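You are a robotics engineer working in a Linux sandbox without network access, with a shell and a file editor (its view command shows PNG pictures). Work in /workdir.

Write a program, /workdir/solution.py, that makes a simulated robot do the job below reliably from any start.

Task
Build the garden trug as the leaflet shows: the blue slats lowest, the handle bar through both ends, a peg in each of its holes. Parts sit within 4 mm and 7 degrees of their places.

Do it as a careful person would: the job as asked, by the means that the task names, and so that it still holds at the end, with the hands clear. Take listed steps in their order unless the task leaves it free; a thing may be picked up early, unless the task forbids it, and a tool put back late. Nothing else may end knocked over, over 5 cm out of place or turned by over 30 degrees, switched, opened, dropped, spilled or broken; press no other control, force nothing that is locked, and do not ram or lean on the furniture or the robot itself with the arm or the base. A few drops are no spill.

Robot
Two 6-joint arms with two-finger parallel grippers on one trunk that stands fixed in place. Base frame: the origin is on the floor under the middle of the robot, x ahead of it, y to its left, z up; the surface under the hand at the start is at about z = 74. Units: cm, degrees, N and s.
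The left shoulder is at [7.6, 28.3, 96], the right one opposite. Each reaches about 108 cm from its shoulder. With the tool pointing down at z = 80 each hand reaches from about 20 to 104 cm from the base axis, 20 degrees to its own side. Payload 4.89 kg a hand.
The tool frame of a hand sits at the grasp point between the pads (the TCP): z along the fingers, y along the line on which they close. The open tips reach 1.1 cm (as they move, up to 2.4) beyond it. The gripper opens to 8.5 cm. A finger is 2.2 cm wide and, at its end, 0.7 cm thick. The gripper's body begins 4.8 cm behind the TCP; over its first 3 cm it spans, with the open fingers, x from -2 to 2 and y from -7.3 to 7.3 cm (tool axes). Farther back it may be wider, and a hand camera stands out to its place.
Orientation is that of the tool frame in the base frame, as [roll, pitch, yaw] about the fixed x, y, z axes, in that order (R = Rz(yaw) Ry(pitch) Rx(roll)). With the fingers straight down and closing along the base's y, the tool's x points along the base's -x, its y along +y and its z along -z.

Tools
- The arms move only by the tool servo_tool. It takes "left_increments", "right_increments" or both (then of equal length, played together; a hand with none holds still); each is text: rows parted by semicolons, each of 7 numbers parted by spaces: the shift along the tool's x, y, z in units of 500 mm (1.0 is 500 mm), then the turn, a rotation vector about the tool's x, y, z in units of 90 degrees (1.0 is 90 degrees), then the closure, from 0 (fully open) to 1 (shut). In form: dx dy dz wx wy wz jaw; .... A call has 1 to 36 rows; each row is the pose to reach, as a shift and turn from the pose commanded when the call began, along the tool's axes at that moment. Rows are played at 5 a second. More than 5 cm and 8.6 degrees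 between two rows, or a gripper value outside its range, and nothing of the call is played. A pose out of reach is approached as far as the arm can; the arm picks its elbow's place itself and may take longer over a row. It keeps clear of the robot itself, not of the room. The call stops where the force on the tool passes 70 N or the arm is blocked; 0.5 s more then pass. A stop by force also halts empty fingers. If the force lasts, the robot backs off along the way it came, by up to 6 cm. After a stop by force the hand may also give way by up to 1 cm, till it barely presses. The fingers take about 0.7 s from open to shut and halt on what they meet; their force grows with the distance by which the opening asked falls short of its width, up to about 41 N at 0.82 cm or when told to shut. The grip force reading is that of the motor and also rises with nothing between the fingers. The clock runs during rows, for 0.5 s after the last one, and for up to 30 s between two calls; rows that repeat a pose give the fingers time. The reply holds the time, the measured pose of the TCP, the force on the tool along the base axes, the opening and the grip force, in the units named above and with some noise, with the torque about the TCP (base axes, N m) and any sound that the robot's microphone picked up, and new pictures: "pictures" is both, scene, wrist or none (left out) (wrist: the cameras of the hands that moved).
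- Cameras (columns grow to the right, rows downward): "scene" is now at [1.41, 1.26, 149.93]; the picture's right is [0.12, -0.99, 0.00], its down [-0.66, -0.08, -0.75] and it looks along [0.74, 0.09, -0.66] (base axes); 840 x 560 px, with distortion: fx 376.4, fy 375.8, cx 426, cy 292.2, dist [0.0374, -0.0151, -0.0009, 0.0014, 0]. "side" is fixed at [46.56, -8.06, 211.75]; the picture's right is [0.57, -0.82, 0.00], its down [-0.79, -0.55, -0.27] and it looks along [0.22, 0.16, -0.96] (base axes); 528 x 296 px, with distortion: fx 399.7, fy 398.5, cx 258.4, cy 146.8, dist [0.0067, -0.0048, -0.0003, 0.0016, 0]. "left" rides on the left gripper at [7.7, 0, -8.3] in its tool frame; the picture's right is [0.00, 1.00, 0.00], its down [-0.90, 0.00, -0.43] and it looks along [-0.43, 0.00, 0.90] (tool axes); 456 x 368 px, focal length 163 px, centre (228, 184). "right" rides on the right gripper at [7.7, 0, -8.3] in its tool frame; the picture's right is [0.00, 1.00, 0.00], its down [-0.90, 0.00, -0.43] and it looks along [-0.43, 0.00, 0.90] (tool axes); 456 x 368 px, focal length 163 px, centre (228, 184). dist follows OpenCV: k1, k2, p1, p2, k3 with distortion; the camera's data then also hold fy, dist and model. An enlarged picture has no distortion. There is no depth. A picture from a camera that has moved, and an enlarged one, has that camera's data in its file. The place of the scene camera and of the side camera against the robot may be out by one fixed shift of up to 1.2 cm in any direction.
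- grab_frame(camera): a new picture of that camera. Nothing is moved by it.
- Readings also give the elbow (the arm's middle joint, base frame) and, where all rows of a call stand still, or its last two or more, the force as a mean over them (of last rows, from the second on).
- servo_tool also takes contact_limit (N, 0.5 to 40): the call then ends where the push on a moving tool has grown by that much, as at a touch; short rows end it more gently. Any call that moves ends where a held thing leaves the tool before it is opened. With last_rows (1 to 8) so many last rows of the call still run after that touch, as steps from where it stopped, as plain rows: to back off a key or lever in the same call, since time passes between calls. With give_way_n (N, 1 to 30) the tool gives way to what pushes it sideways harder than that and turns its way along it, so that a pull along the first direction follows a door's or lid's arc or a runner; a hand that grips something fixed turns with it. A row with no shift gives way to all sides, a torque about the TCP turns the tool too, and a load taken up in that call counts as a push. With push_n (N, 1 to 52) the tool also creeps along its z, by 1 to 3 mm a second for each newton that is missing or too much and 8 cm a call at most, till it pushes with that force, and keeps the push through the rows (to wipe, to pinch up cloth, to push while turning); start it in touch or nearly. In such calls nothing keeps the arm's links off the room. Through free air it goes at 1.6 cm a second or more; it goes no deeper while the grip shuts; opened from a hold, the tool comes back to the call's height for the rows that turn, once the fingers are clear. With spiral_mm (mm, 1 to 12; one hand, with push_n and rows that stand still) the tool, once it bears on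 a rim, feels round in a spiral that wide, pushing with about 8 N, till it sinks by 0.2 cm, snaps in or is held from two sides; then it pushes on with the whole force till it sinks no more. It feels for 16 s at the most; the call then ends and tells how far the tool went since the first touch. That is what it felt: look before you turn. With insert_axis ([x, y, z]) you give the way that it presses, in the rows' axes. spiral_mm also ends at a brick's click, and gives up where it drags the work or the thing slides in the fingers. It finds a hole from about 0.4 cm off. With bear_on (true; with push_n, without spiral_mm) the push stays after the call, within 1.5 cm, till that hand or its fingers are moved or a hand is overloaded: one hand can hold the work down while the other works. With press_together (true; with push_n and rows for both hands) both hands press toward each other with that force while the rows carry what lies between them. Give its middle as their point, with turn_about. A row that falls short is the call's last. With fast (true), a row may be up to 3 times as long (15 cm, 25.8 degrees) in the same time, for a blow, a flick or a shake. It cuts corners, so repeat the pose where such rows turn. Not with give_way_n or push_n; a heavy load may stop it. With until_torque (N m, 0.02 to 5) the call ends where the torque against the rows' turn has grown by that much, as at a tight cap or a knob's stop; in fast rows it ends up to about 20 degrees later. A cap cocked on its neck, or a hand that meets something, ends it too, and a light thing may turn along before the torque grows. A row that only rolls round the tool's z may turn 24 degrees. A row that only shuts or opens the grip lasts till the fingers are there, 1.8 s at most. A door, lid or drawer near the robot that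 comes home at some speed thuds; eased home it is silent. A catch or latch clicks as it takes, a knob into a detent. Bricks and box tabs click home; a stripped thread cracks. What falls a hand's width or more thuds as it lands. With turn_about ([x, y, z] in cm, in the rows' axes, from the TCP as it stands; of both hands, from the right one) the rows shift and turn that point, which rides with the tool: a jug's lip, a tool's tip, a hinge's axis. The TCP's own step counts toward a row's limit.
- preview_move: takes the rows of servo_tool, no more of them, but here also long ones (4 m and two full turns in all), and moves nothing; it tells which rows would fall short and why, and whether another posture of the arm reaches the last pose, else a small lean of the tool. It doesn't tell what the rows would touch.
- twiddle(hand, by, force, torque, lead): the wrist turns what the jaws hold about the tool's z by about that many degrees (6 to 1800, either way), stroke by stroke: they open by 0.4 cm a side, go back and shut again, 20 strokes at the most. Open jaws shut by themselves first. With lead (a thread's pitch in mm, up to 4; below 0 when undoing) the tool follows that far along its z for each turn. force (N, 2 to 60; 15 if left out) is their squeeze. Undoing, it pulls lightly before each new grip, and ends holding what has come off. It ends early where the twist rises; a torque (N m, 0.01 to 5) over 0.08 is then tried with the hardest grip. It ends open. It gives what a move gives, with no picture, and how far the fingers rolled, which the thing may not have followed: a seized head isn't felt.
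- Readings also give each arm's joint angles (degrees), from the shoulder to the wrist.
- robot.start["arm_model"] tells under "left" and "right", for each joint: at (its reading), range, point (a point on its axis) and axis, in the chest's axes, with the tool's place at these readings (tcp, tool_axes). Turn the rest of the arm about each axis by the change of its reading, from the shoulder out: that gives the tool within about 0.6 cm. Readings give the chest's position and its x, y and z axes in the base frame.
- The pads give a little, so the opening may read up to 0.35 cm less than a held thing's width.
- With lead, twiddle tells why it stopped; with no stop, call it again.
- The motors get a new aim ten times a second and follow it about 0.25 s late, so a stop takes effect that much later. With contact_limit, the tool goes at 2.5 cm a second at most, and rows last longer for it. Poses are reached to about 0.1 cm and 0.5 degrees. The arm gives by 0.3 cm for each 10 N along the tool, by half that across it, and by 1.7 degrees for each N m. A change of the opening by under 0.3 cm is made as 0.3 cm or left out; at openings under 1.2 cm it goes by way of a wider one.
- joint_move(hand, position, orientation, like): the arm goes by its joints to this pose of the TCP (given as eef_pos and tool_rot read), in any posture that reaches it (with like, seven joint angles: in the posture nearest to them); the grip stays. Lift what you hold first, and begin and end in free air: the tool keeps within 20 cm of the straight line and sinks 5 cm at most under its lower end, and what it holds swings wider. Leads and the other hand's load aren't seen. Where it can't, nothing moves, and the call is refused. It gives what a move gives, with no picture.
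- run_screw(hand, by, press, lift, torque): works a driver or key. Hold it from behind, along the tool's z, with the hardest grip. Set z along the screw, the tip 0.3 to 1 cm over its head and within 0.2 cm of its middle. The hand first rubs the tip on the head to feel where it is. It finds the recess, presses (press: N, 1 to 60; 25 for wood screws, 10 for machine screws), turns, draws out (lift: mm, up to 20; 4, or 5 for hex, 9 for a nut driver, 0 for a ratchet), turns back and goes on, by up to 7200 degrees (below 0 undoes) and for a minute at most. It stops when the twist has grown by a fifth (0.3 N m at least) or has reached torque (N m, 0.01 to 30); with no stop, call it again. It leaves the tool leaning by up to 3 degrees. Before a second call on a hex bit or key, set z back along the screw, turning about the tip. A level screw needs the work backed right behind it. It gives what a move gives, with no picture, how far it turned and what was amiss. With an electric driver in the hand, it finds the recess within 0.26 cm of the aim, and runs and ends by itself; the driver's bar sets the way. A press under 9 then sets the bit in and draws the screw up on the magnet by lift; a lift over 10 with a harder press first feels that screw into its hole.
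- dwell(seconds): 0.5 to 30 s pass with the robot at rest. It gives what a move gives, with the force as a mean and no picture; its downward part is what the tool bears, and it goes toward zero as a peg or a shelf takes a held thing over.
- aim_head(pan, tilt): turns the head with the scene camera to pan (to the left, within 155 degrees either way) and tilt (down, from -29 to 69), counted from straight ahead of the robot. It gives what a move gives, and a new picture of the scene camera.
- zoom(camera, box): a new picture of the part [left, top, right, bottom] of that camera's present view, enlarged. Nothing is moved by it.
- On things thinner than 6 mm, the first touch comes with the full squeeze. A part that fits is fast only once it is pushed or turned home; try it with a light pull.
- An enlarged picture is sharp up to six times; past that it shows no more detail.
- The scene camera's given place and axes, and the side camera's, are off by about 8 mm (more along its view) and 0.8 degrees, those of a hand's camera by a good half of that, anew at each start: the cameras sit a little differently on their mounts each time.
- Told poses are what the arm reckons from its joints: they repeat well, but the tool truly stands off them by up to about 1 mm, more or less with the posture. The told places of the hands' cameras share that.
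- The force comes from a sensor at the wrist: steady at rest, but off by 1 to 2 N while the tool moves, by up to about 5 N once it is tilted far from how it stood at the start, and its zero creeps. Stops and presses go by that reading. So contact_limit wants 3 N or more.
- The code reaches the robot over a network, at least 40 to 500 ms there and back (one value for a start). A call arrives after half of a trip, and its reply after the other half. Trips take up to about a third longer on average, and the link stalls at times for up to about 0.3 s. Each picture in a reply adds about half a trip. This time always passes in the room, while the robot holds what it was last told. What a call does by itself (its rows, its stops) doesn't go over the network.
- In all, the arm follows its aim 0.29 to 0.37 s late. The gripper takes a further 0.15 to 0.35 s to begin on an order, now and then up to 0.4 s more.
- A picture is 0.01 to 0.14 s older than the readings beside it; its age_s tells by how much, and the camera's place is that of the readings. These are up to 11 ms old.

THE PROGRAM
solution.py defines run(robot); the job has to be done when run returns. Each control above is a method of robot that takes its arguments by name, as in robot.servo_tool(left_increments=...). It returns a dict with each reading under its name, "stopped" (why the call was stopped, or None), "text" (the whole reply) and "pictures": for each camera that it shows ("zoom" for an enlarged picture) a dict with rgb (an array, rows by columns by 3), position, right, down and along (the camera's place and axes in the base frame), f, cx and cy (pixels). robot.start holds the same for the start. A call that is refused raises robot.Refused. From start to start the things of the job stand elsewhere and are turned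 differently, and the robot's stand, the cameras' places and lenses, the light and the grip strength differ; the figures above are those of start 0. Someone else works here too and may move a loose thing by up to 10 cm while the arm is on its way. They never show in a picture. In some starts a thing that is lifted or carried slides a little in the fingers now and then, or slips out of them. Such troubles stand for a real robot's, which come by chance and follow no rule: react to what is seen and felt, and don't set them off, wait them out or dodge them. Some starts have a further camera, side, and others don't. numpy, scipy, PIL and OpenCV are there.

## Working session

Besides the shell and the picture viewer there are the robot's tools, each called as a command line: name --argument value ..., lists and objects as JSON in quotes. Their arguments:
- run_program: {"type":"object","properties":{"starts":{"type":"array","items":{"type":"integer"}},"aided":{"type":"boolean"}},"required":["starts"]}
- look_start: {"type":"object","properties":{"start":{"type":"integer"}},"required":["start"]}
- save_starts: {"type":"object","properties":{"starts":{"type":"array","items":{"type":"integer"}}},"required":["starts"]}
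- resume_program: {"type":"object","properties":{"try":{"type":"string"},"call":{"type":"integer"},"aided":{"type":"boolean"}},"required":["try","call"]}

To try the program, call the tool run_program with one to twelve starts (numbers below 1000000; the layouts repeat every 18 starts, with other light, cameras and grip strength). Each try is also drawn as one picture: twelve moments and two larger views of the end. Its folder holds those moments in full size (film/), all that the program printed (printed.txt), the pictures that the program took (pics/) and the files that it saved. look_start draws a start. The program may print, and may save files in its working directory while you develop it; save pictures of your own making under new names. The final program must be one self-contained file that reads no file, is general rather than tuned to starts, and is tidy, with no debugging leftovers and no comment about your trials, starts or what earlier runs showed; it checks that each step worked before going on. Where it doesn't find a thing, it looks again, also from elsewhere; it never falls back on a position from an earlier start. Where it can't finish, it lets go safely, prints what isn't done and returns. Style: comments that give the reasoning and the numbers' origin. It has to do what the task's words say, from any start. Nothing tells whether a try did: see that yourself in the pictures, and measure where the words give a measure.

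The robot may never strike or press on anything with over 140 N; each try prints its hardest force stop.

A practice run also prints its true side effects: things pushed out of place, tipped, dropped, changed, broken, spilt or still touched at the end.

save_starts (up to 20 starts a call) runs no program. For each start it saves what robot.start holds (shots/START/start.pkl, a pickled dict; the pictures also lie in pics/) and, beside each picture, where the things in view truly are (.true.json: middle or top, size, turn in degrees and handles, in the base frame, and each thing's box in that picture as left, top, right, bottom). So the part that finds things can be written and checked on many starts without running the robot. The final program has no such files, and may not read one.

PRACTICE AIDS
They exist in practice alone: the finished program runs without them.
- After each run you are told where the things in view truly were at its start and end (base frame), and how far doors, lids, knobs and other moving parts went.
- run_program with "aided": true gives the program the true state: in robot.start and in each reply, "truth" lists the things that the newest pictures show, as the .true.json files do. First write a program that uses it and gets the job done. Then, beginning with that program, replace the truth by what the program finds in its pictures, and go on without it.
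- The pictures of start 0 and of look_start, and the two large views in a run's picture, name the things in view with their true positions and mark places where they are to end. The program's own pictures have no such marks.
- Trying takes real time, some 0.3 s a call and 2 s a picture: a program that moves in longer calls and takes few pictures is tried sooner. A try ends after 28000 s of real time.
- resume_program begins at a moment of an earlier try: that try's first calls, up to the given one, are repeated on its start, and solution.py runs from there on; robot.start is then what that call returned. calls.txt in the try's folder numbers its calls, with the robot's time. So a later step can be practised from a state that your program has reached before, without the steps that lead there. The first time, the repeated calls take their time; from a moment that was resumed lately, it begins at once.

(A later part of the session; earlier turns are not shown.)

```bash
cd /workdir; cat dev/debug.py; cat dev/t_free.py; cat dev/world.py | head -120; ls dev tmp; ls -d */ | head -30
```

```text
# ======================= development only =======================
import time as _time, pickle as _pickle, traceback as _tb, os as _os
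np.set_printoptions(precision=2, suppress=True, linewidth=200)
_D = dict(n=0, truth={}, calls=0, t=0.0, job=None, cpu=_time.process_time())
import builtins as _b
_LOG = open('log.txt', 'w')
def _log(*a):
    _b.print(f"[{_D['calls']:3d} {_D['t']:5.0f}s]", *a, flush=True, file=_LOG)
    if a[0] == '>>>' or _os.getcwd().startswith('/workdir/tmp'): _b.print(f"[{_D['calls']:3d}]", *a)
def _overlay(v, things, others, h=420):
    k = h / v.size[1]
    im = cv2.resize(np.ascontiguousarray(v.picture['rgb'][:, :, ::-1]).astype(np.uint8), None, fx=k, fy=k, interpolation=cv2.INTER_CUBIC if k > 1 else cv2.INTER_AREA)
    for t in things:
        i = t.shape.edges_seen(put(inv(t.pose), v.shot.pose[:3, 3])); X = put(t.pose, t.shape.points[i] + .02 * (t.shape.face_a[i] + t.shape.face_b[i]))
        if not len(X): continue
        X = X[v.shows(X, [o for o in (*things, *others) if o is not t])]
        for u in v.project(X)[0]: cv2.circle(im, tuple(np.round(((u + .5) * k - .5) * 8).astype(int)), 5, (255, 0, 255) if t.shape is FRAME else (255, 255, 0), -1, cv2.LINE_AA, 3)
    return im
def _save(tag, views, things, others):
    _D['n'] += 1
    ims = [_overlay(v, things, others) for v in views]
    rows = [np.hstack(ims[r:r + 3]) for r in range(0, len(ims), 3)]; w = max(r.shape[1] for r in rows)
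    name = f"o{_D['n']:03d}_{tag}.jpg"
    cv2.imwrite(name, np.vstack([np.pad(r, ((0, 0), (0, w - r.shape[1]), (0, 0))) for r in rows]), [cv2.IMWRITE_JPEG_QUALITY, 88]); return name
def _fmt(T): return f"{T[:3,3]} rpy{Rotation.from_matrix(T[:3,:3]).as_euler('xyz',degrees=True).round(1)}"
_fit0 = fit
def fit(views, things, unknowns, others, *a, **k):
    import sys
    before = [t.pose.copy() for t in things]
    r = _fit0(views, things, unknowns, others, *a, **k)
    who = sys._getframe(1).f_code.co_name
    moved = [differ(t.shape, b, t.pose) for t, b in zip(things, before)]
    quiet = who == 'confirm' and all(v.shot.camera.name == 'scene' for v in views) and moved[0] < 0.3 and r[things[0]] > 0.8
    if not quiet and who != 'best_fit':
        name = _save(who, views, things, others)
        _log(' fit', name, ' | '.join(f"{t.name} {r[t]:.2f} d{m:.2f} {_fmt(t.pose) if who!='measure' else ''}" for t, m in zip(things, moved)))
    return r
def _wrap(cls, name, before=None, after=None):
    f = getattr(cls, name)
    def g(self, *a, **k):
        if before: before(self, *a, **k)
        t0 = _time.process_time(); r = f(self, *a, **k)
        if after: after(self, r, _time.process_time() - t0, *a, **k)
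        return r
    setattr(cls, name, g)
class _Robot:
    def __init__(self, r):
        self.r, self.start, self.Refused = r, r.start, r.Refused; self.see(r.start)
        if 'scene' not in r.start.get('pictures', {}):
            self.start = {**r.start, 'pictures': {n: r.grab_frame(camera=n)['pictures'][n] for n in ('scene', 'left', 'right')}}
    def see(self, rep):
        _D['t'] = rep.get('time', _D['t']); _D['last'] = rep
        if rep.get('truth'): _D['truth'] = rep['truth']
    def __getattr__(self, n):
        f = getattr(self.r, n)
        def g(**k):
            _D['calls'] += 1; rep = f(**k); self.see(rep)
            if rep.get('stopped'): _log('  STOP', n, rep['stopped'], [(h, rep[h + '_wrist_force'], rep[h + '_width']) for h in HANDS])
            for line in rep.get('text', '').split('\n'):
                if any(w in line.lower() for w in ('sound', 'heard', 'thud', 'click', 'short', 'microphone')): _log('  TEXT', line)
            return rep
        return g
def _cal(s, r, dt):
    _log('calibrated', [(c.name, between(np.eye(4), c.error)) for c in (s.rig.head, *[a.camera for a in s.rig.arms])], 'level', round(s.room.level, 3))
_wrap(Sight, 'calibrate', after=_cal)

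class _P(_pickle.Pickler):
    def persistent_id(self, o):
        if isinstance(o, Shape):
            for n, v in globals().items():
                if v is o: return ('shape', n)
        if isinstance(o, type) and globals().get(o.__name__) is o: return ('shape', o.__name__)
        if isinstance(o, _Robot): return ('robot', {k: v for k, v in o.start.items()})
def _dump(tag, **extra):
    _D['dumps'] = _D.get('dumps', 0) + 1
    if _D['dumps'] > 24: return
    for v in extra.get('views', ()): v.masks = None; v.__dict__.pop('rgb', None)
    import sys, types
    m = sys.modules.setdefault(__name__, types.ModuleType(__name__))
    for n, v in list(globals().items()):
        if isinstance(v, type) and not hasattr(m, n): setattr(m, n, v)
    try:
        with open(f"d{_D['calls']:04d}_{tag}.pkl", 'wb') as f: _P(f).dump(dict(job=_D['job'], **extra))
    except Exception as e: _log('dump failed', repr(e))
from world import *
np.set_printoptions(precision=2,suppress=True,linewidth=180)
for f in sys.argv[1:]:
    d=undump(f);job=d['job'];views=d['views'];s=job.sight;part=d['part']
    s.leaflet.pose=shift(z=job.room.level-s.leaflet.pose[2,3])@s.leaflet.pose
    job.room.things=[t for t in job.room.things if not(t.name=="rack" and norm(t.middle-s.frame.middle)<18)];s.refine_leaflet(views);job.room.snags=[]
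    s.recognise(part,views,d['spot'],d['hints'])
    if part.pose is None: print(f,'none');continue
    print(f,fmt(part.pose),{t.name:round(part.gap(t,6),1) for t in job.room.besides(part) if part.gap(t,6)<6})
    place=[p for p in job.open_places()][0]
    pl=Planner(job.room,place);t=time.time();r=pl.pick_up(part);print('  pick',round(r[0],1),len(r)>2 and (r[1].name,r[2].use,r[2].opening,fmt(r[2].tool)))
    st=pl.freeing(part);print('  free',st and (st[0].name,fmt(st[1]),(st[2]-st[1])[:3,3]),round(time.time()-t,1))
    if st:
        part.pose=st[2]@inv(st[1])@part.pose;r=pl.pick_up(part);print('  then',round(r[0],1),len(r)>2 and (r[1].name,r[2].use,r[2].opening,fmt(r[2].tool)),{t.name:round(part.gap(t,6),1) for t in job.room.besides(part) if part.gap(t,6)<6})
"""Offline worlds from the saved truths."""
import sys; sys.path.insert(0,'/workdir/dev')
from lib import *
import pickle,json,glob,time
np.set_printoptions(precision=1,suppress=True,linewidth=180)
class R:
    class Refused(Exception): pass
def world(n):
    r=R();r.start=pickle.load(open(f'/workdir/shots/{n}/start.pkl','rb'));job=Job(r);s,room=job.sight,job.room
    th={}
    for f in glob.glob(f'/workdir/shots/{n}/pics/*.true.json'):
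        for t in json.load(open(f))['things']: th[(t['name'],*t['centre'])]=t
    th=list(th.values());at=lambda t,z:shift(*t['centre'][:2],z)@turn('z',t['yaw'])
    sl=sorted([t for t in th if t['name']=='side slat'],key=lambda t:t['centre'][0]);bx=sl[0]['centre'][0];ys=sorted(t['centre'][1] for t in sl)
    room.table=Thing('table',Shape([box((bx-28,bx+42),(ys[0]-35,ys[-1]+37),(-3,0))],step=10),shift(z=74))
    s.enter(s.frame,at([t for t in th if t['name']=='trug frame'][0],74))
    for p,t in zip([p for p in s.parts if 'slat' in p.name],sl):
        s.enter(p,at(t,76.5));room.things.append(Thing('rack',RACK,at(t,74)))
    s.enter(job.bar,at([t for t in th if t['name']=='handle bar'][0],75))
    for p,t in zip(s.parts[5:],[t for t in th if t['name']=='locking peg']): s.enter(p,at(t,76.5))
    s.enter(s.block,shift(bx-8.7,ys[0]+2.5,74)@turn('z',90))
    s.enter(s.leaflet,shift(max(bx+15,s.frame.pose[0,3]+13),s.frame.pose[1,3]+3,74)@turn('z',-90))
    for a in job.rig.arms: a.pose=a.aim=a.rest
    return job

class U(pickle.Unpickler):
    def persistent_load(s,p):
        if p[0]=='shape': return globals()[p[1]]
        r=R();r.start=p[1];return r
def undump(f): return U(open(glob.glob('/workdir/runs/'+f+'*.pkl')[0],'rb')).load()
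def fmt(T): return f"{T[:3,3]} rpy{Rotation.from_matrix(T[:3,:3]).as_euler('xyz',degrees=True).round()}"
dev:
build.sh
cal0.py
cal1.py
collect1.py
colstat.py
common.py
debug.py
e1.py
e10.py
e11.py
e12.py
e13.py
e14.py
e15.py
e16.py
e17.py
e18.py
e19.py
e2.py
e20.py
e21.py
e22.py
e23.py
e24.py
e25.py
e26.py
e27.py
e28.py
e29.py
e3.py
e4.py
e5.py
e6.py
e7.py
e8.py
e9.py
ed.py
explore1.py
force_drop.py
force_push.py
force_rand.py
force_seat.py
geo_fit.py
geo_fit2.py
hook_resume.py
hooks.py
lg.sh
lib.py
look_hand.py
only_bar.py
replay.py
servo_test.py
sheet.py
show.sh
slips.py
stack.py
t_a.py
t_b.py
t_body.py
t_c.py
t_col.py
t_col2.py
t_dbg.py
t_det.py
t_ev.py
t_far.py
t_flat.py
t_free.py
t_h.py
t_hand.py
t_i.py
t_lost.py
t_m.py
t_mask.py
t_plan.py
t_r4.py
t_r5.py
t_rec.py
t_reg.py
t_risk.py
t_roll.py
t_roll2.py
t_route.py
t_routes.py
t_sheet.py
t_sheet2.py
t_sheet3.py
t_show.py
t_x.py
t_y.py
world.py

tmp:
a.jpg
a.png
b.jpg
b.png
c.jpg
f1.txt
f2.txt
final_v1.py
g.pkl
g_press.py
l1.txt
l2.txt
log.txt
m110.jpg
ov0.png
ov1.png
ov2.png
p0a.txt
p0b.txt
p1.txt
p1a.txt
p1b.txt
p2.txt
r0.txt
r1.txt
sheet.jpg
src_v1
y1.txt
y2.txt
dev/
pics/
runs/
shots/
src/
start0/
tmp/
```

```bash
cd /workdir/dev; cat t_show.py; ls ../runs/032_start13 | grep pkl; ls ../runs/032_start30 | grep pkl; ls ../runs/032_start14 | grep pkl; grep -v "^\[.*\]  \(fit\| measured\| guided\| route\|  cand\)" ../runs/032_start13/log.txt | tail -50 | cut -c1-200
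```

```text
from t_sheet import *
f=sys.argv[1];d=undump(f);job=d['job'];s=job.sight;part=d['part']
s.refine_leaflet(d['views'])
b0=Sight.best_fit
def bf(self,thing,*a,**k):
    r=b0(self,thing,*a,**k);print('  ',thing.shape is part.shape,round(r,2),fmt(thing.pose));return r
Sight.best_fit=bf
s.recognise(part,d['views'],d['spot'],d['hints']);print(fmt(part.pose))
ims=[]
for v in d['views']:
    px=v.project(part.corners)[0];c=(px.min(0)+px.max(0))/2;h=max(np.ptp(px,axis=0))*0.6+10;k=260/h
    M=np.array([[k,0,260-k*c[0]],[0,k,260-k*c[1]]]);im=cv2.warpAffine(np.ascontiguousarray(v.picture['rgb'][:,:,::-1]).astype(np.uint8),M,(520,520),flags=cv2.INTER_CUBIC)
    sh=CREASED.get(part.shape,part.shape);i=sh.edges_seen(put(inv(part.pose),v.shot.pose[:3,3]))[::2]
    for u in v.project(put(part.pose,sh.points[i]))[0]: cv2.circle(im,tuple(np.round((M@[*u,1])*8).astype(int)),7,(255,0,255),-1,cv2.LINE_AA,3)
    ims.append(im)
ims+=[np.zeros_like(ims[0])]*(6-len(ims));cv2.imwrite(sys.argv[2],np.vstack([np.hstack(ims[:3]),np.hstack(ims[3:])]))
d0109_rec.pkl
d0140_pick.pkl
d0140_rec.pkl
d0171_rec.pkl
d0295_rec.pkl
d0307_rec.pkl
d0329_route.pkl
d0383_rec.pkl
d0424_pick.pkl
d0454_pick.pkl
d0454_rec.pkl
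d0493_pick.pkl
d0507_pick.pkl
d0507_rec.pkl
d0521_pick.pkl
d0521_rec.pkl
d0535_pick.pkl
d0535_rec.pkl
d0069_route.pkl
d0132_route.pkl
d0190_rec.pkl
d0301_pick.pkl
d0301_rec.pkl
d0315_pick.pkl
d0315_rec.pkl
d0329_pick.pkl
d0329_rec.pkl
d0343_pick.pkl
d0343_rec.pkl
d0357_pick.pkl
d0357_rec.pkl
d0064_rec.pkl
d0076_pick.pkl
d0076_rec.pkl
d0109_pick.pkl
d0140_rec.pkl
d0170_rec.pkl
d0191_rec.pkl
d0235_rec.pkl
d0311_pick.pkl
d0311_rec.pkl
d0334_pick.pkl
d0334_rec.pkl
d0348_pick.pkl
d0348_rec.pkl
[424  1082s] plan peg [ 99.38 -11.93  76.47] -> [87.31 29.92 89.53] 21.21 right fit [-1.18  0.    3.34] rpy[180.  30. 180.] INDIRECT cpu 1.5
[424  1082s] plan peg [95.18 20.43 76.48] -> [87.31 29.92 89.53] inf cpu 0.9
[432  1101s] took right 1.55 [ 0.7  1.  -3.1]
[434  1104s] meeting None cpu 0.0
[434  1104s] resting [62.8   1.04 79.91] rpy[180.   29.9 180. ] cpu 0.0
[438  1118s] lose peg [63.95  0.97 76.63] rpy[-0.  -0.1  0.1]
[444  1131s] outlook left [68.67  6.3  95.86] rpy[173.3  34.3  28.1] cpu 0.2
[447  1141s] outlook left [68.18 -0.32 96.59] rpy[ 168.1   13.4 -121.3] cpu 0.2
[450  1150s] outlook right [66.6   6.55 96.09] rpy[-164.4    8.9 -178.8] cpu 0.1
[452  1154s] outlook right [ 57.62 -16.01  97.28] rpy[ 149.1   41.3 -161.8] cpu 0.1
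[454  1158s] RECOGNISE peg [63.95  0.97] [63.95  0.98 76.5 ] rpy[ 0.1 -0.6  0.1] o082_recognise.jpg cpu 2.5
[454  1158s] plan peg [63.95  0.98 76.5 ] -> [87.3  29.92 89.53] 4.58 left fit [0.5 0.  3.1] rpy[180.   0. 180.] direct cpu 7.8
[454  1158s] plan peg [95.18 20.43 76.48] -> [87.3  29.92 89.53] inf cpu 0.9
[455  1175s] outlook right [ 82.52  11.44 113.98] rpy[148.7 -16.7 124.9] cpu 0.4
[463  1189s] took left 1.55 [0.5 0.5 0.1]
[474  1209s]   best_fit find_in_hand peg 0.8 [87.1  29.94 92.99] rpy[-0.5  0.5 87. ] o086_find_in_hand.jpg cpu 1.1
[488  1226s] SEATED peg [0.03 0.02 0.06 0.24 0.09 0.  ]
[493  1236s] plan peg [95.18 20.43 76.48] -> [86.02  4.08 89.55] inf cpu 0.8
[493  1236s] PUSH peg [95.18 20.43 76.48] rpy[ 0.  -0.  -1.1] None cpu 13.1
[493  1236s] lose peg [95.18 20.43 76.48] rpy[ 0.  -0.  -1.1]
[493  1236s] >>> Trouble: no hand can get at the peg.
[498  1258s] outlook left [94.85 21.01 96.96] rpy[-179.9   17.9  120.3] cpu 0.3
[500  1265s] outlook left [91.87 20.69 96.69] rpy[-170.8   15.4  -88.7] cpu 0.4
[503  1275s] outlook right [ 85.24  14.67 101.36] rpy[166.4  32.3 175.8] cpu 0.3
[505  1278s] outlook right [ 86.58  -4.8  101.39] rpy[134.   22.4 170.3] cpu 0.3
[507  1283s] RECOGNISE peg [95.18 20.43] [95.11 20.49 76.4 ] rpy[ 0.3  0.1 -1.1] o093_recognise.jpg cpu 2.3
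[507  1283s] plan peg [95.11 20.49 76.4 ] -> [86.    4.07 89.54] inf cpu 0.9
[507  1283s] PUSH peg [95.11 20.49 76.4 ] rpy[ 0.3  0.1 -1.1] None cpu 13.6
[507  1283s] lose peg [95.11 20.49 76.4 ] rpy[ 0.3  0.1 -1.1]
[507  1283s] >>> Trouble: no hand can get at the peg.
[512  1307s] outlook left [94.8  21.09 96.93] rpy[180.   18.1 120. ] cpu 0.3
[514  1314s] outlook left [91.86 20.72 96.71] rpy[-171.    15.7  -88.9] cpu 0.3
[517  1324s] outlook right [ 85.18  14.7  101.33] rpy[166.2  32.6 175.8] cpu 0.3
[519  1328s] outlook right [ 86.53  -4.8  101.39] rpy[134.1  22.3 170.6] cpu 0.3
[521  1332s] RECOGNISE peg [95.11 20.49] [95.12 20.47 76.4 ] rpy[ 0.3  0.  -1. ] o096_recognise.jpg cpu 2.3
[521  1332s] plan peg [95.12 20.47 76.4 ] -> [86.    4.07 89.54] inf cpu 0.8
[521  1332s] PUSH peg [95.12 20.47 76.4 ] rpy[ 0.3  0.  -1. ] None cpu 12.8
[521  1332s] lose peg [95.12 20.47 76.4 ] rpy[ 0.3  0.  -1. ]
[521  1332s] >>> Trouble: no hand can get at the peg.
[526  1355s] outlook left [94.79 21.04 96.9 ] rpy[-180.   18.  120.] cpu 0.3
[528  1362s] outlook left [91.81 20.74 96.72] rpy[-170.7   15.5  -88.7] cpu 0.3
[531  1373s] outlook right [ 85.21  14.67 101.33] rpy[166.3  32.6 175.7] cpu 0.3
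[533  1376s] outlook right [ 86.48  -4.79 101.4 ] rpy[134.3  22.4 170.6] cpu 0.3
[535  1381s] RECOGNISE peg [95.12 20.47] [95.11 20.47 76.38] rpy[-0.5 -0.6 -1. ] o099_recognise.jpg cpu 2.4
[535  1381s] plan peg [95.11 20.47 76.38] -> [86.    4.07 89.53] inf cpu 0.9
[535  1381s] PUSH peg [95.11 20.47 76.38] rpy[-0.5 -0.6 -1. ] None cpu 13.7
[535  1381s] lose peg [95.11 20.47 76.38] rpy[-0.5 -0.6 -1. ]
[535  1381s] >>> Trouble: no hand can get at the peg.
[535  1381s] >>> Not done: a peg in the bar.
[535  1381s] cpu 240
```

```bash
cd /workdir; cat src/b_body.py; ls runs/032_start13
```

```text
# --------------------------------------------------------------------------------------------
# The robot's body
# --------------------------------------------------------------------------------------------

FULL_OPENING, FINGER_HALF = 8.5, 1.1
# Under this opening the fingers are empty: the thinnest hold, a peg's shank, reads 0.45 at least.
EMPTY = 0.3
# The hand camera's told place in the tool frame: tilted by 25.5 degrees toward the fingers.
MOUNT = shift(7.69, 0, -8.365) @ turn("y", -25.5) @ turn("z", 90)
# Fingers down, camera toward the robot.
DOWN = turn("y", 180)


def fingertip(opening):
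    """How far the tips reach beyond the TCP: 1.1 open and 2.4 shut, on the links' arc."""
    return 2.4 - 1.3 * (opening / FULL_OPENING) ** 2


class Gripper:
    """Boxes round the gripper at one opening, from the task's figures and from pictures."""
    made = {}

    @classmethod
    def at(cls, opening):
        opening = round(opening * 4) / 4
        if opening not in cls.made:
            cls.made[opening] = cls(opening)
        return cls.made[opening]

    def __init__(self, opening):
        tip, pad = fingertip(opening), opening / 2
        pieces = []
        for side in (-1, 1):
            def slab(half_width, inner, outer, z):
                return box((-half_width, half_width), (side * inner, side * outer), (z,))
            pieces.append(np.vstack([slab(1.1, pad, pad + 0.75, tip),
                                     slab(1.1, pad, pad + 1.4, tip - 1.8),
                                     slab(1.1, pad, pad + 1.6, tip - 3.8)]))
            pieces.append(np.vstack([slab(1.4, pad + 0.3, pad + 2.0, tip - 3.8),
                                     slab(1.9, pad + 0.3, pad + 3.2, tip - 5.2),
                                     slab(2.0, 0.0, max(6.5, pad + 3.1), -6.5),
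                                     slab(2.0, 0.0, 7.0, -10.0)]))
        pieces.append(np.vstack([box((-2, 2), (-3, 3), (-5.5,)), ring(3.9, -8.5, count=8),
                                 ring(4.2, -15.0, count=8)]))
        pieces.append(box((-6.2, -3.0), (-1.8, 1.8), (-14.5, -8.5)))
        self.shape = Shape(pieces, step=0.7)
        housing = put(MOUNT, box((-1.5, 1.5), (-1.5, 1.5), (-2.9, 0.1)))
        bracket = np.vstack([put(MOUNT, box((-0.8, 0.8), (0,), (-2.4, -1.0))),
                             box((3.0,), (-0.8, 0.8), (-14.0, -12.0))])
        self.camera = Shape([housing, bracket], step=0.7)

    def solids(self, T):
        return [Thing("gripper", self.shape, T), Thing("camera", self.camera, T)]


class Linkage:
    """Where an arm's joints are for a pose of its tool, in the posture that it starts in."""

    def __init__(self, start, hand):
        model = start["arm_model"][hand]
        chest = pose(np.array(start["chest axes"]).T, start["chest position"])
        joints = put(chest, model["point"])
        sideways = chest[:3, :3] @ model["axis"][1]
        self.base = joints[0]
        self.offsets = (joints - self.base) @ sideways
        flat = joints - self.offsets[:, None] * sideways
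        self.upper, self.fore = norm(flat[3] - flat[1]), norm(flat[4] - flat[3])
        tcp, along = put(chest, model["tcp"]), chest[:3, :3] @ model["tool_axes"][2]
        self.tool = (tcp - joints[5]) @ along
        self.wrist = norm(tcp - self.tool * along - joints[5])

    def solve(self, T):
        """(spare reach, last joint's angle, links as capsules), or None out of reach."""
        along = T[:3, 2]
        hub = T[:3, 3] - self.tool * along
        dx, dy = (hub - self.base)[:2]
        if np.hypot(dx, dy) < 25:
            return None
        pan = np.arctan2(dy, dx) - np.arcsin(self.offsets[5] / np.hypot(dx, dy))
        out = np.array([np.cos(pan), np.sin(pan), 0])
        sideways = np.array([-out[1], out[0], 0])
        forward = np.array([along[2] * -out[0], along[2] * -out[1], along @ out])
        # A tool within 17 degrees of the sideways axis locks the wrist.
        if norm(forward) < 0.3:
            return None
        forward = unit(forward)
        knuckle = hub - self.wrist * forward
        span = knuckle - self.offsets[5] * sideways - self.base
        length = norm(span)
        spare = self.upper + self.fore - length
        if spare <= 0 or length < 25:
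            return None
        share = (self.upper ** 2 - self.fore ** 2 + length ** 2) / (2 * length)
        rise = (span @ out * UP - span[2] * out) / length
        elbow = self.base + share * span / length + np.sqrt(self.upper ** 2 - share ** 2) * rise
        end = self.base + span
        inward = np.sign(self.offsets[5]) * sideways
        links = [(self.base + 13.8 * inward, elbow + 13.8 * inward, 6.5),
                 (elbow - 2 * inward, elbow + 15 * inward, 6.5), (elbow, end, 5.0),
                 (end - 2 * inward, knuckle, 4.6), (knuckle - 3 * forward, hub, 4.6),
                 (hub - 3 * along, hub + 10 * along, 4.4)]
        roll = np.degrees(np.arctan2(T[:3, 1] @ forward, -T[:3, 0] @ forward))
        return spare, roll, links

    def spare(self, T):
        """By how much the arm could reach farther; negative if it cannot take that pose."""
        solution = self.solve(T)
        # The last joint ends at 175 degrees.
        return solution[0] if solution and abs(solution[1]) < 165 else -1.0

    def twisting(self, T):
        """How far the last joint is from the middle of its range: about 1 at its end."""
        return abs(self.solve(T)[1]) / 150

    def glide(self, A, B, length, angle):
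        """Poses after A up to B, no farther apart than length and angle. Place, lean and spin
        change evenly; the spin goes the way round that does not cross the last joint's end."""
        ends = []
        for T in (A, B):
            lean = between(np.eye(4), swing(-UP, T[:3, 2]))[3:]
            spin = heading(twist(np.r_[0, 0, 0, -lean]) @ T @ DOWN)
            # The spin is roughly the arm's own heading less the last joint's angle.
            pan = np.degrees(np.arctan2(*(T[:3, 3] - self.base)[1::-1]))
            rough = pan - (self.solve(T) or (0, 0))[1]
            ends.append(np.r_[T[:3, 3], lean, rough + (spin - rough + 180) % 360 - 180])
        change = ends[1] - ends[0]
        count = int(max(norm(change[:3]) / length, np.hypot(*change[3:5]) / angle,
                        1.3 * norm(change[3:]) / angle)) + 1
        stages = [ends[0] + change * k / count for k in range(1, count + 1)]
        return [twist(stage[:6]) @ turn("z", stage[6]) @ DOWN for stage in stages]


class Stance:
    """An arm with its tool at one pose: solids for hand and load, and balls along its links."""

    def __init__(self, linkage, T, opening, load=None, grip=None):
        self.hand, solution = Gripper.at(opening).solids(T), linkage.solve(T)
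        self.load = [Thing("load", load.shape, T @ grip)] if load else []
        self.links = solution[2] if solution else []
        self.balls = np.vstack([np.zeros((0, 4))] + [
            np.linspace((*a, radius), (*b, radius), int(norm(b - a) / 3) + 2)
            for a, b, radius in self.links])

    def links_gap(self, thing, most):
        near = self.balls[norm(self.balls[:, :3] - thing.middle) < thing.shape.radius + 7 + most]
        return (thing.distance(near[:, :3]) - near[:, 3]).min(initial=most)

    def gap(self, other, most):
        """The distance to the other arm, if less than most."""
        spans = norm(self.balls[:, None, :3] - other.balls[:, :3])
        most = (spans - self.balls[:, 3:] - other.balls[:, 3]).min(initial=most)
        for a, b in ((self, other), (other, self)):
            for solid in a.hand + a.load:
                most = b.links_gap(solid, most)
        for a, b in itertools.product(self.hand + self.load, other.hand + other.load):
            most = a.gap(b, most)
        return most
calls.txt
d0109_rec.pkl
d0140_pick.pkl
d0140_rec.pkl
d0171_rec.pkl
d0295_rec.pkl
d0307_rec.pkl
d0329_route.pkl
d0383_rec.pkl
d0424_pick.pkl
d0454_pick.pkl
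d0454_rec.pkl
d0493_pick.pkl
d0507_pick.pkl
d0507_rec.pkl
d0521_pick.pkl
d0521_rec.pkl
d0535_pick.pkl
d0535_rec.pkl
film
film.png
log.txt
o001_refine_leaflet.jpg
o002_sight_frame.jpg
o003_sight_frame.jpg
o004_refine_leaflet.jpg
o005_sight_frame.jpg
o006_calibrate.jpg
o007_refine_leaflet.jpg
o008_take_stock.jpg
o009_take_stock.jpg
o010_take_stock.jpg
o011_take_stock.jpg
o012_take_stock.jpg
o013_take_stock.jpg
o014_take_stock.jpg
o015_take_stock.jpg
o016_confirm.jpg
o017_confirm.jpg
o018_measure.jpg
o019_measure.jpg
o020_confirm.jpg
o021_confirm.jpg
o022_confirm.jpg
o023_confirm.jpg
o024_refine_leaflet.jpg
o025_recognise.jpg
o026_recognise.jpg
o027_confirm.jpg
o028_confirm.jpg
o029_confirm.jpg
o030_confirm.jpg
o031_refine_leaflet.jpg
o032_recognise.jpg
o033_recognise.jpg
o034_confirm.jpg
o035_confirm.jpg
o036_refine_leaflet.jpg
o037_recognise.jpg
o038_recognise.jpg
o039_confirm.jpg
o040_confirm.jpg
o041_measure.jpg
o042_measure.jpg
o043_confirm.jpg
o044_confirm.jpg
o045_confirm.jpg
o046_confirm.jpg
o047_measure.jpg
o048_measure.jpg
o049_confirm.jpg
o050_confirm.jpg
o051_confirm.jpg
o052_confirm.jpg
o053_refine_leaflet.jpg
o054_recognise.jpg
o055_recognise.jpg
o056_refine_leaflet.jpg
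o057_recognise.jpg
o058_recognise.jpg
o059_confirm.jpg
o060_confirm.jpg
o061_measure.jpg
o062_measure.jpg
o063_confirm.jpg
o064_confirm.jpg
o065_confirm.jpg
o066_confirm.jpg
o067_refine_leaflet.jpg
o068_recognise.jpg
o069_recognise.jpg
o070_confirm.jpg
o071_confirm.jpg
o072_measure.jpg
o073_measure.jpg
o074_measure.jpg
o075_measure.jpg
o076_confirm.jpg
o077_confirm.jpg
o078_confirm.jpg
o079_confirm.jpg
o080_refine_leaflet.jpg
o081_recognise.jpg
o082_recognise.jpg
o083_confirm.jpg
o084_confirm.jpg
o085_measure.jpg
o086_find_in_hand.jpg
o087_measure.jpg
o088_measure.jpg
o089_confirm.jpg
o090_confirm.jpg
o091_refine_leaflet.jpg
o092_recognise.jpg
o093_recognise.jpg
o094_refine_leaflet.jpg
o095_recognise.jpg
o096_recognise.jpg
o097_refine_leaflet.jpg
o098_recognise.jpg
o099_recognise.jpg
pics
printed.txt
solution.py
```

View /workdir/runs/032_start13/film.png

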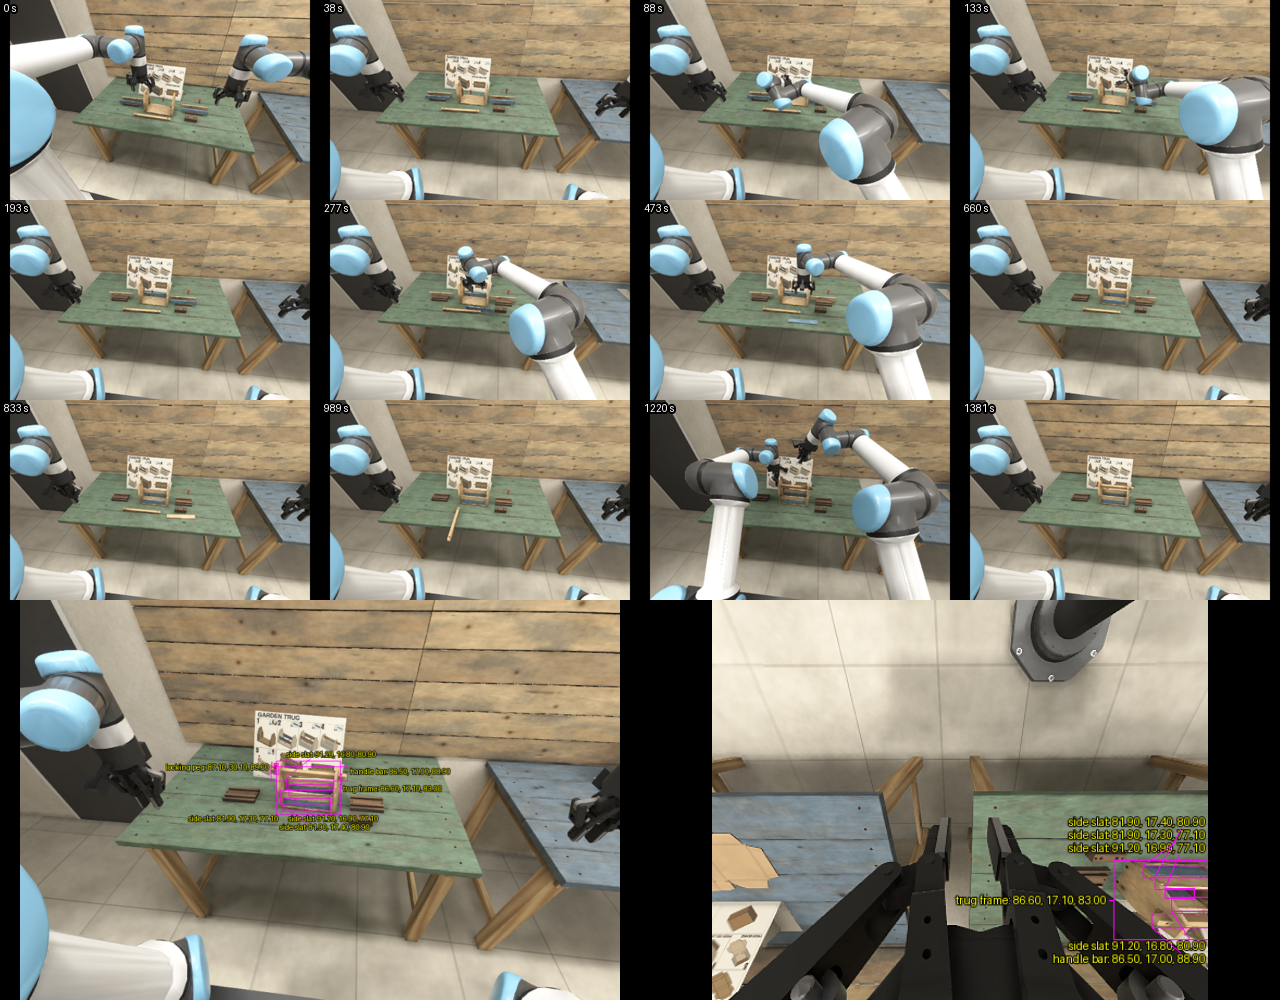

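```bash
cd /workdir; grep -n "route\|forced\|plan peg\|RECOG\|calibrate" runs/032_start30/log.txt | tail -22 | cut -c1-220; grep -n "frame" runs/032_start30/log.txt | tail -2 | cut -c1-200; grep -n "def nearest_twin" -A22 src/*.py; grep -n "def differ" -A8 src/*.py
```

```text
71:[107   302s]   route left [[89.0, 47.0, 84.0], [79.0, 33.0, 98.0], [79.0, 20.0, 93.0]] cpu 2.9
85:[132   365s]   route left None cpu 9.0
89:[141   399s]   route left [[69.0, -8.0, 88.0], [61.0, 5.0, 88.0], [64.0, 13.0, 88.0], [69.0, 20.0, 93.0]] cpu 0.9
106:[172   467s]   route left [[60.0, 8.0, 86.0], [60.0, 8.0, 86.0], [70.0, 61.0, 86.0], [74.0, 63.0, 91.0]] cpu 1.1
128:[190   526s] RECOGNISE bar [60.46 22.74] [61.69 21.11 74.99] rpy[  0.7   0.1 -96.5] o045_recognise.jpg cpu 5.3
134:[200   560s]   route left [[57.0, 9.0, 86.0], [51.0, 13.0, 86.0], [63.0, 32.0, 91.0], [74.0, 63.0, 86.0], [74.0, 63.0, 86.0], [74.0, 63.0, 91.0]] cpu 2.1
149:[229   628s] plan peg [55.45 12.08 76.48] -> [74.2   7.04 89.62] 4.28 left fit [0.5 0.  3.1] rpy[180.   0. 180.] direct cpu 9.6
150:[229   628s] plan peg [82.58 12.08 76.49] -> [74.2   7.04 89.62] 6.08 left fit [1.11 0.   3.31] rpy[180. -15. 180.] direct cpu 1.1
155:[239   666s]   route left [[64.0, 6.0, 98.0], [74.0, 7.0, 98.0]] cpu 0.7
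173:[270   716s] plan peg [82.58 12.08 76.49] -> [74.15 32.91 89.57] 6.01 left fit [-1.11  0.    3.31] rpy[180.  15. 180.] direct cpu 3.3
178:[281   752s]   route left [[84.0, 13.0, 89.0], [79.0, 24.0, 98.0], [74.0, 34.0, 103.0], [74.0, 34.0, 98.0]] cpu 2.0
179:[282   757s] >>> forced drop peg [76.6 25.8 96.2] 12/25
197:[301   812s] RECOGNISE peg [76.62 25.84] [76.71 25.72 77.65] rpy[0.2 1.  4.4] o064_recognise.jpg cpu 2.7
198:[301   812s] plan peg [76.71 25.72 77.65] -> [74.11 32.9  89.56] inf cpu 2.2
216:[315   873s] RECOGNISE peg [76.71 25.72] [76.71 25.73 77.65] rpy[-0.8  0.6  4.4] o067_recognise.jpg cpu 3.5
217:[315   873s] plan peg [76.71 25.73 77.65] -> [74.12 32.92 89.55] inf cpu 2.0
235:[329   935s] RECOGNISE peg [76.71 25.73] [76.71 25.74 77.64] rpy[-0.1  0.5  4.3] o070_recognise.jpg cpu 3.3
236:[329   935s] plan peg [76.71 25.74 77.64] -> [74.12 32.91 89.55] inf cpu 2.0
254:[343   997s] RECOGNISE peg [76.71 25.74] [76.74 25.74 77.61] rpy[-0.5  1.   4.2] o073_recognise.jpg cpu 3.0
255:[343   997s] plan peg [76.74 25.74 77.61] -> [74.12 32.91 89.54] inf cpu 2.1
273:[357  1060s] RECOGNISE peg [76.74 25.74] [76.72 25.73 77.61] rpy[-0.7  1.   4.1] o076_recognise.jpg cpu 3.5
274:[357  1060s] plan peg [76.72 25.73 77.61] -> [74.12 32.91 89.54] inf cpu 2.0
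160:[248   678s]  fit o056_measure.jpg peg 0.94 d0.03  | frame 0.96 d0.04  | bar 0.95 d0.03 
164:[253   684s]  fit o057_measure.jpg peg 0.88 d0.06  | frame 0.95 d0.02  | bar 0.97 d0.02 
src/c_vision.py:318:def nearest_twin(shape, T, target):
src/c_vision.py-319-    """Of the poses that look the same as T, the one that is turned least from the target."""
src/c_vision.py-320-    if shape is PEG:
src/c_vision.py-321-        across = put(inv(T), T[:3, 3] + target[:3, 0])
src/c_vision.py-322-        return T @ turn("z", np.degrees(np.arctan2(across[1], across[0])))
src/c_vision.py-323-    return max((T @ twin for twin in shape.turns), key=lambda P: np.sum(P[:3, :3] * target[:3, :3]))
src/c_vision.py-324-
src/c_vision.py-325-
src/c_vision.py-326-def differ(shape, A, B):
src/c_vision.py-327-    """How far any corner of the shape lies apart between two poses."""
src/c_vision.py-328-    return norm(put(nearest_twin(shape, A, B), shape.corners) - put(B, shape.corners)).max()
src/c_vision.py-329-
src/c_vision.py-330-
src/c_vision.py-331-def find_edges(view, thing, others, reach):
src/c_vision.py-332-    """Look across each visible edge of the thing, within reach (cm), for a step in colour.
src/c_vision.py-333-
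src/c_vision.py-334-    Returns how many edge points show and, for those with a step: the point in the thing's
src/c_vision.py-335-    frame, the step's pixel, the edge's normal in the picture and the scatter to expect.
src/c_vision.py-336-    """
src/c_vision.py-337-    shape, eye = thing.shape, put(inv(thing.pose), view.shot.pose[:3, 3])
src/c_vision.py-338-    # Inner edges lie close together and look alike: they are only of use in the fine stages.
src/c_vision.py-339-    index = shape.edges_seen(eye, inner=reach < 0.25)
src/c_vision.py-340-    outward = shape.face_a[index] + shape.face_b[index]
src/c_vision.py:326:def differ(shape, A, B):
src/c_vision.py-327-    """How far any corner of the shape lies apart between two poses."""
src/c_vision.py-328-    return norm(put(nearest_twin(shape, A, B), shape.corners) - put(B, shape.corners)).max()
src/c_vision.py-329-
src/c_vision.py-330-
src/c_vision.py-331-def find_edges(view, thing, others, reach):
src/c_vision.py-332-    """Look across each visible edge of the thing, within reach (cm), for a step in colour.
src/c_vision.py-333-
src/c_vision.py-334-    Returns how many edge points show and, for those with a step: the point in the thing's
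```

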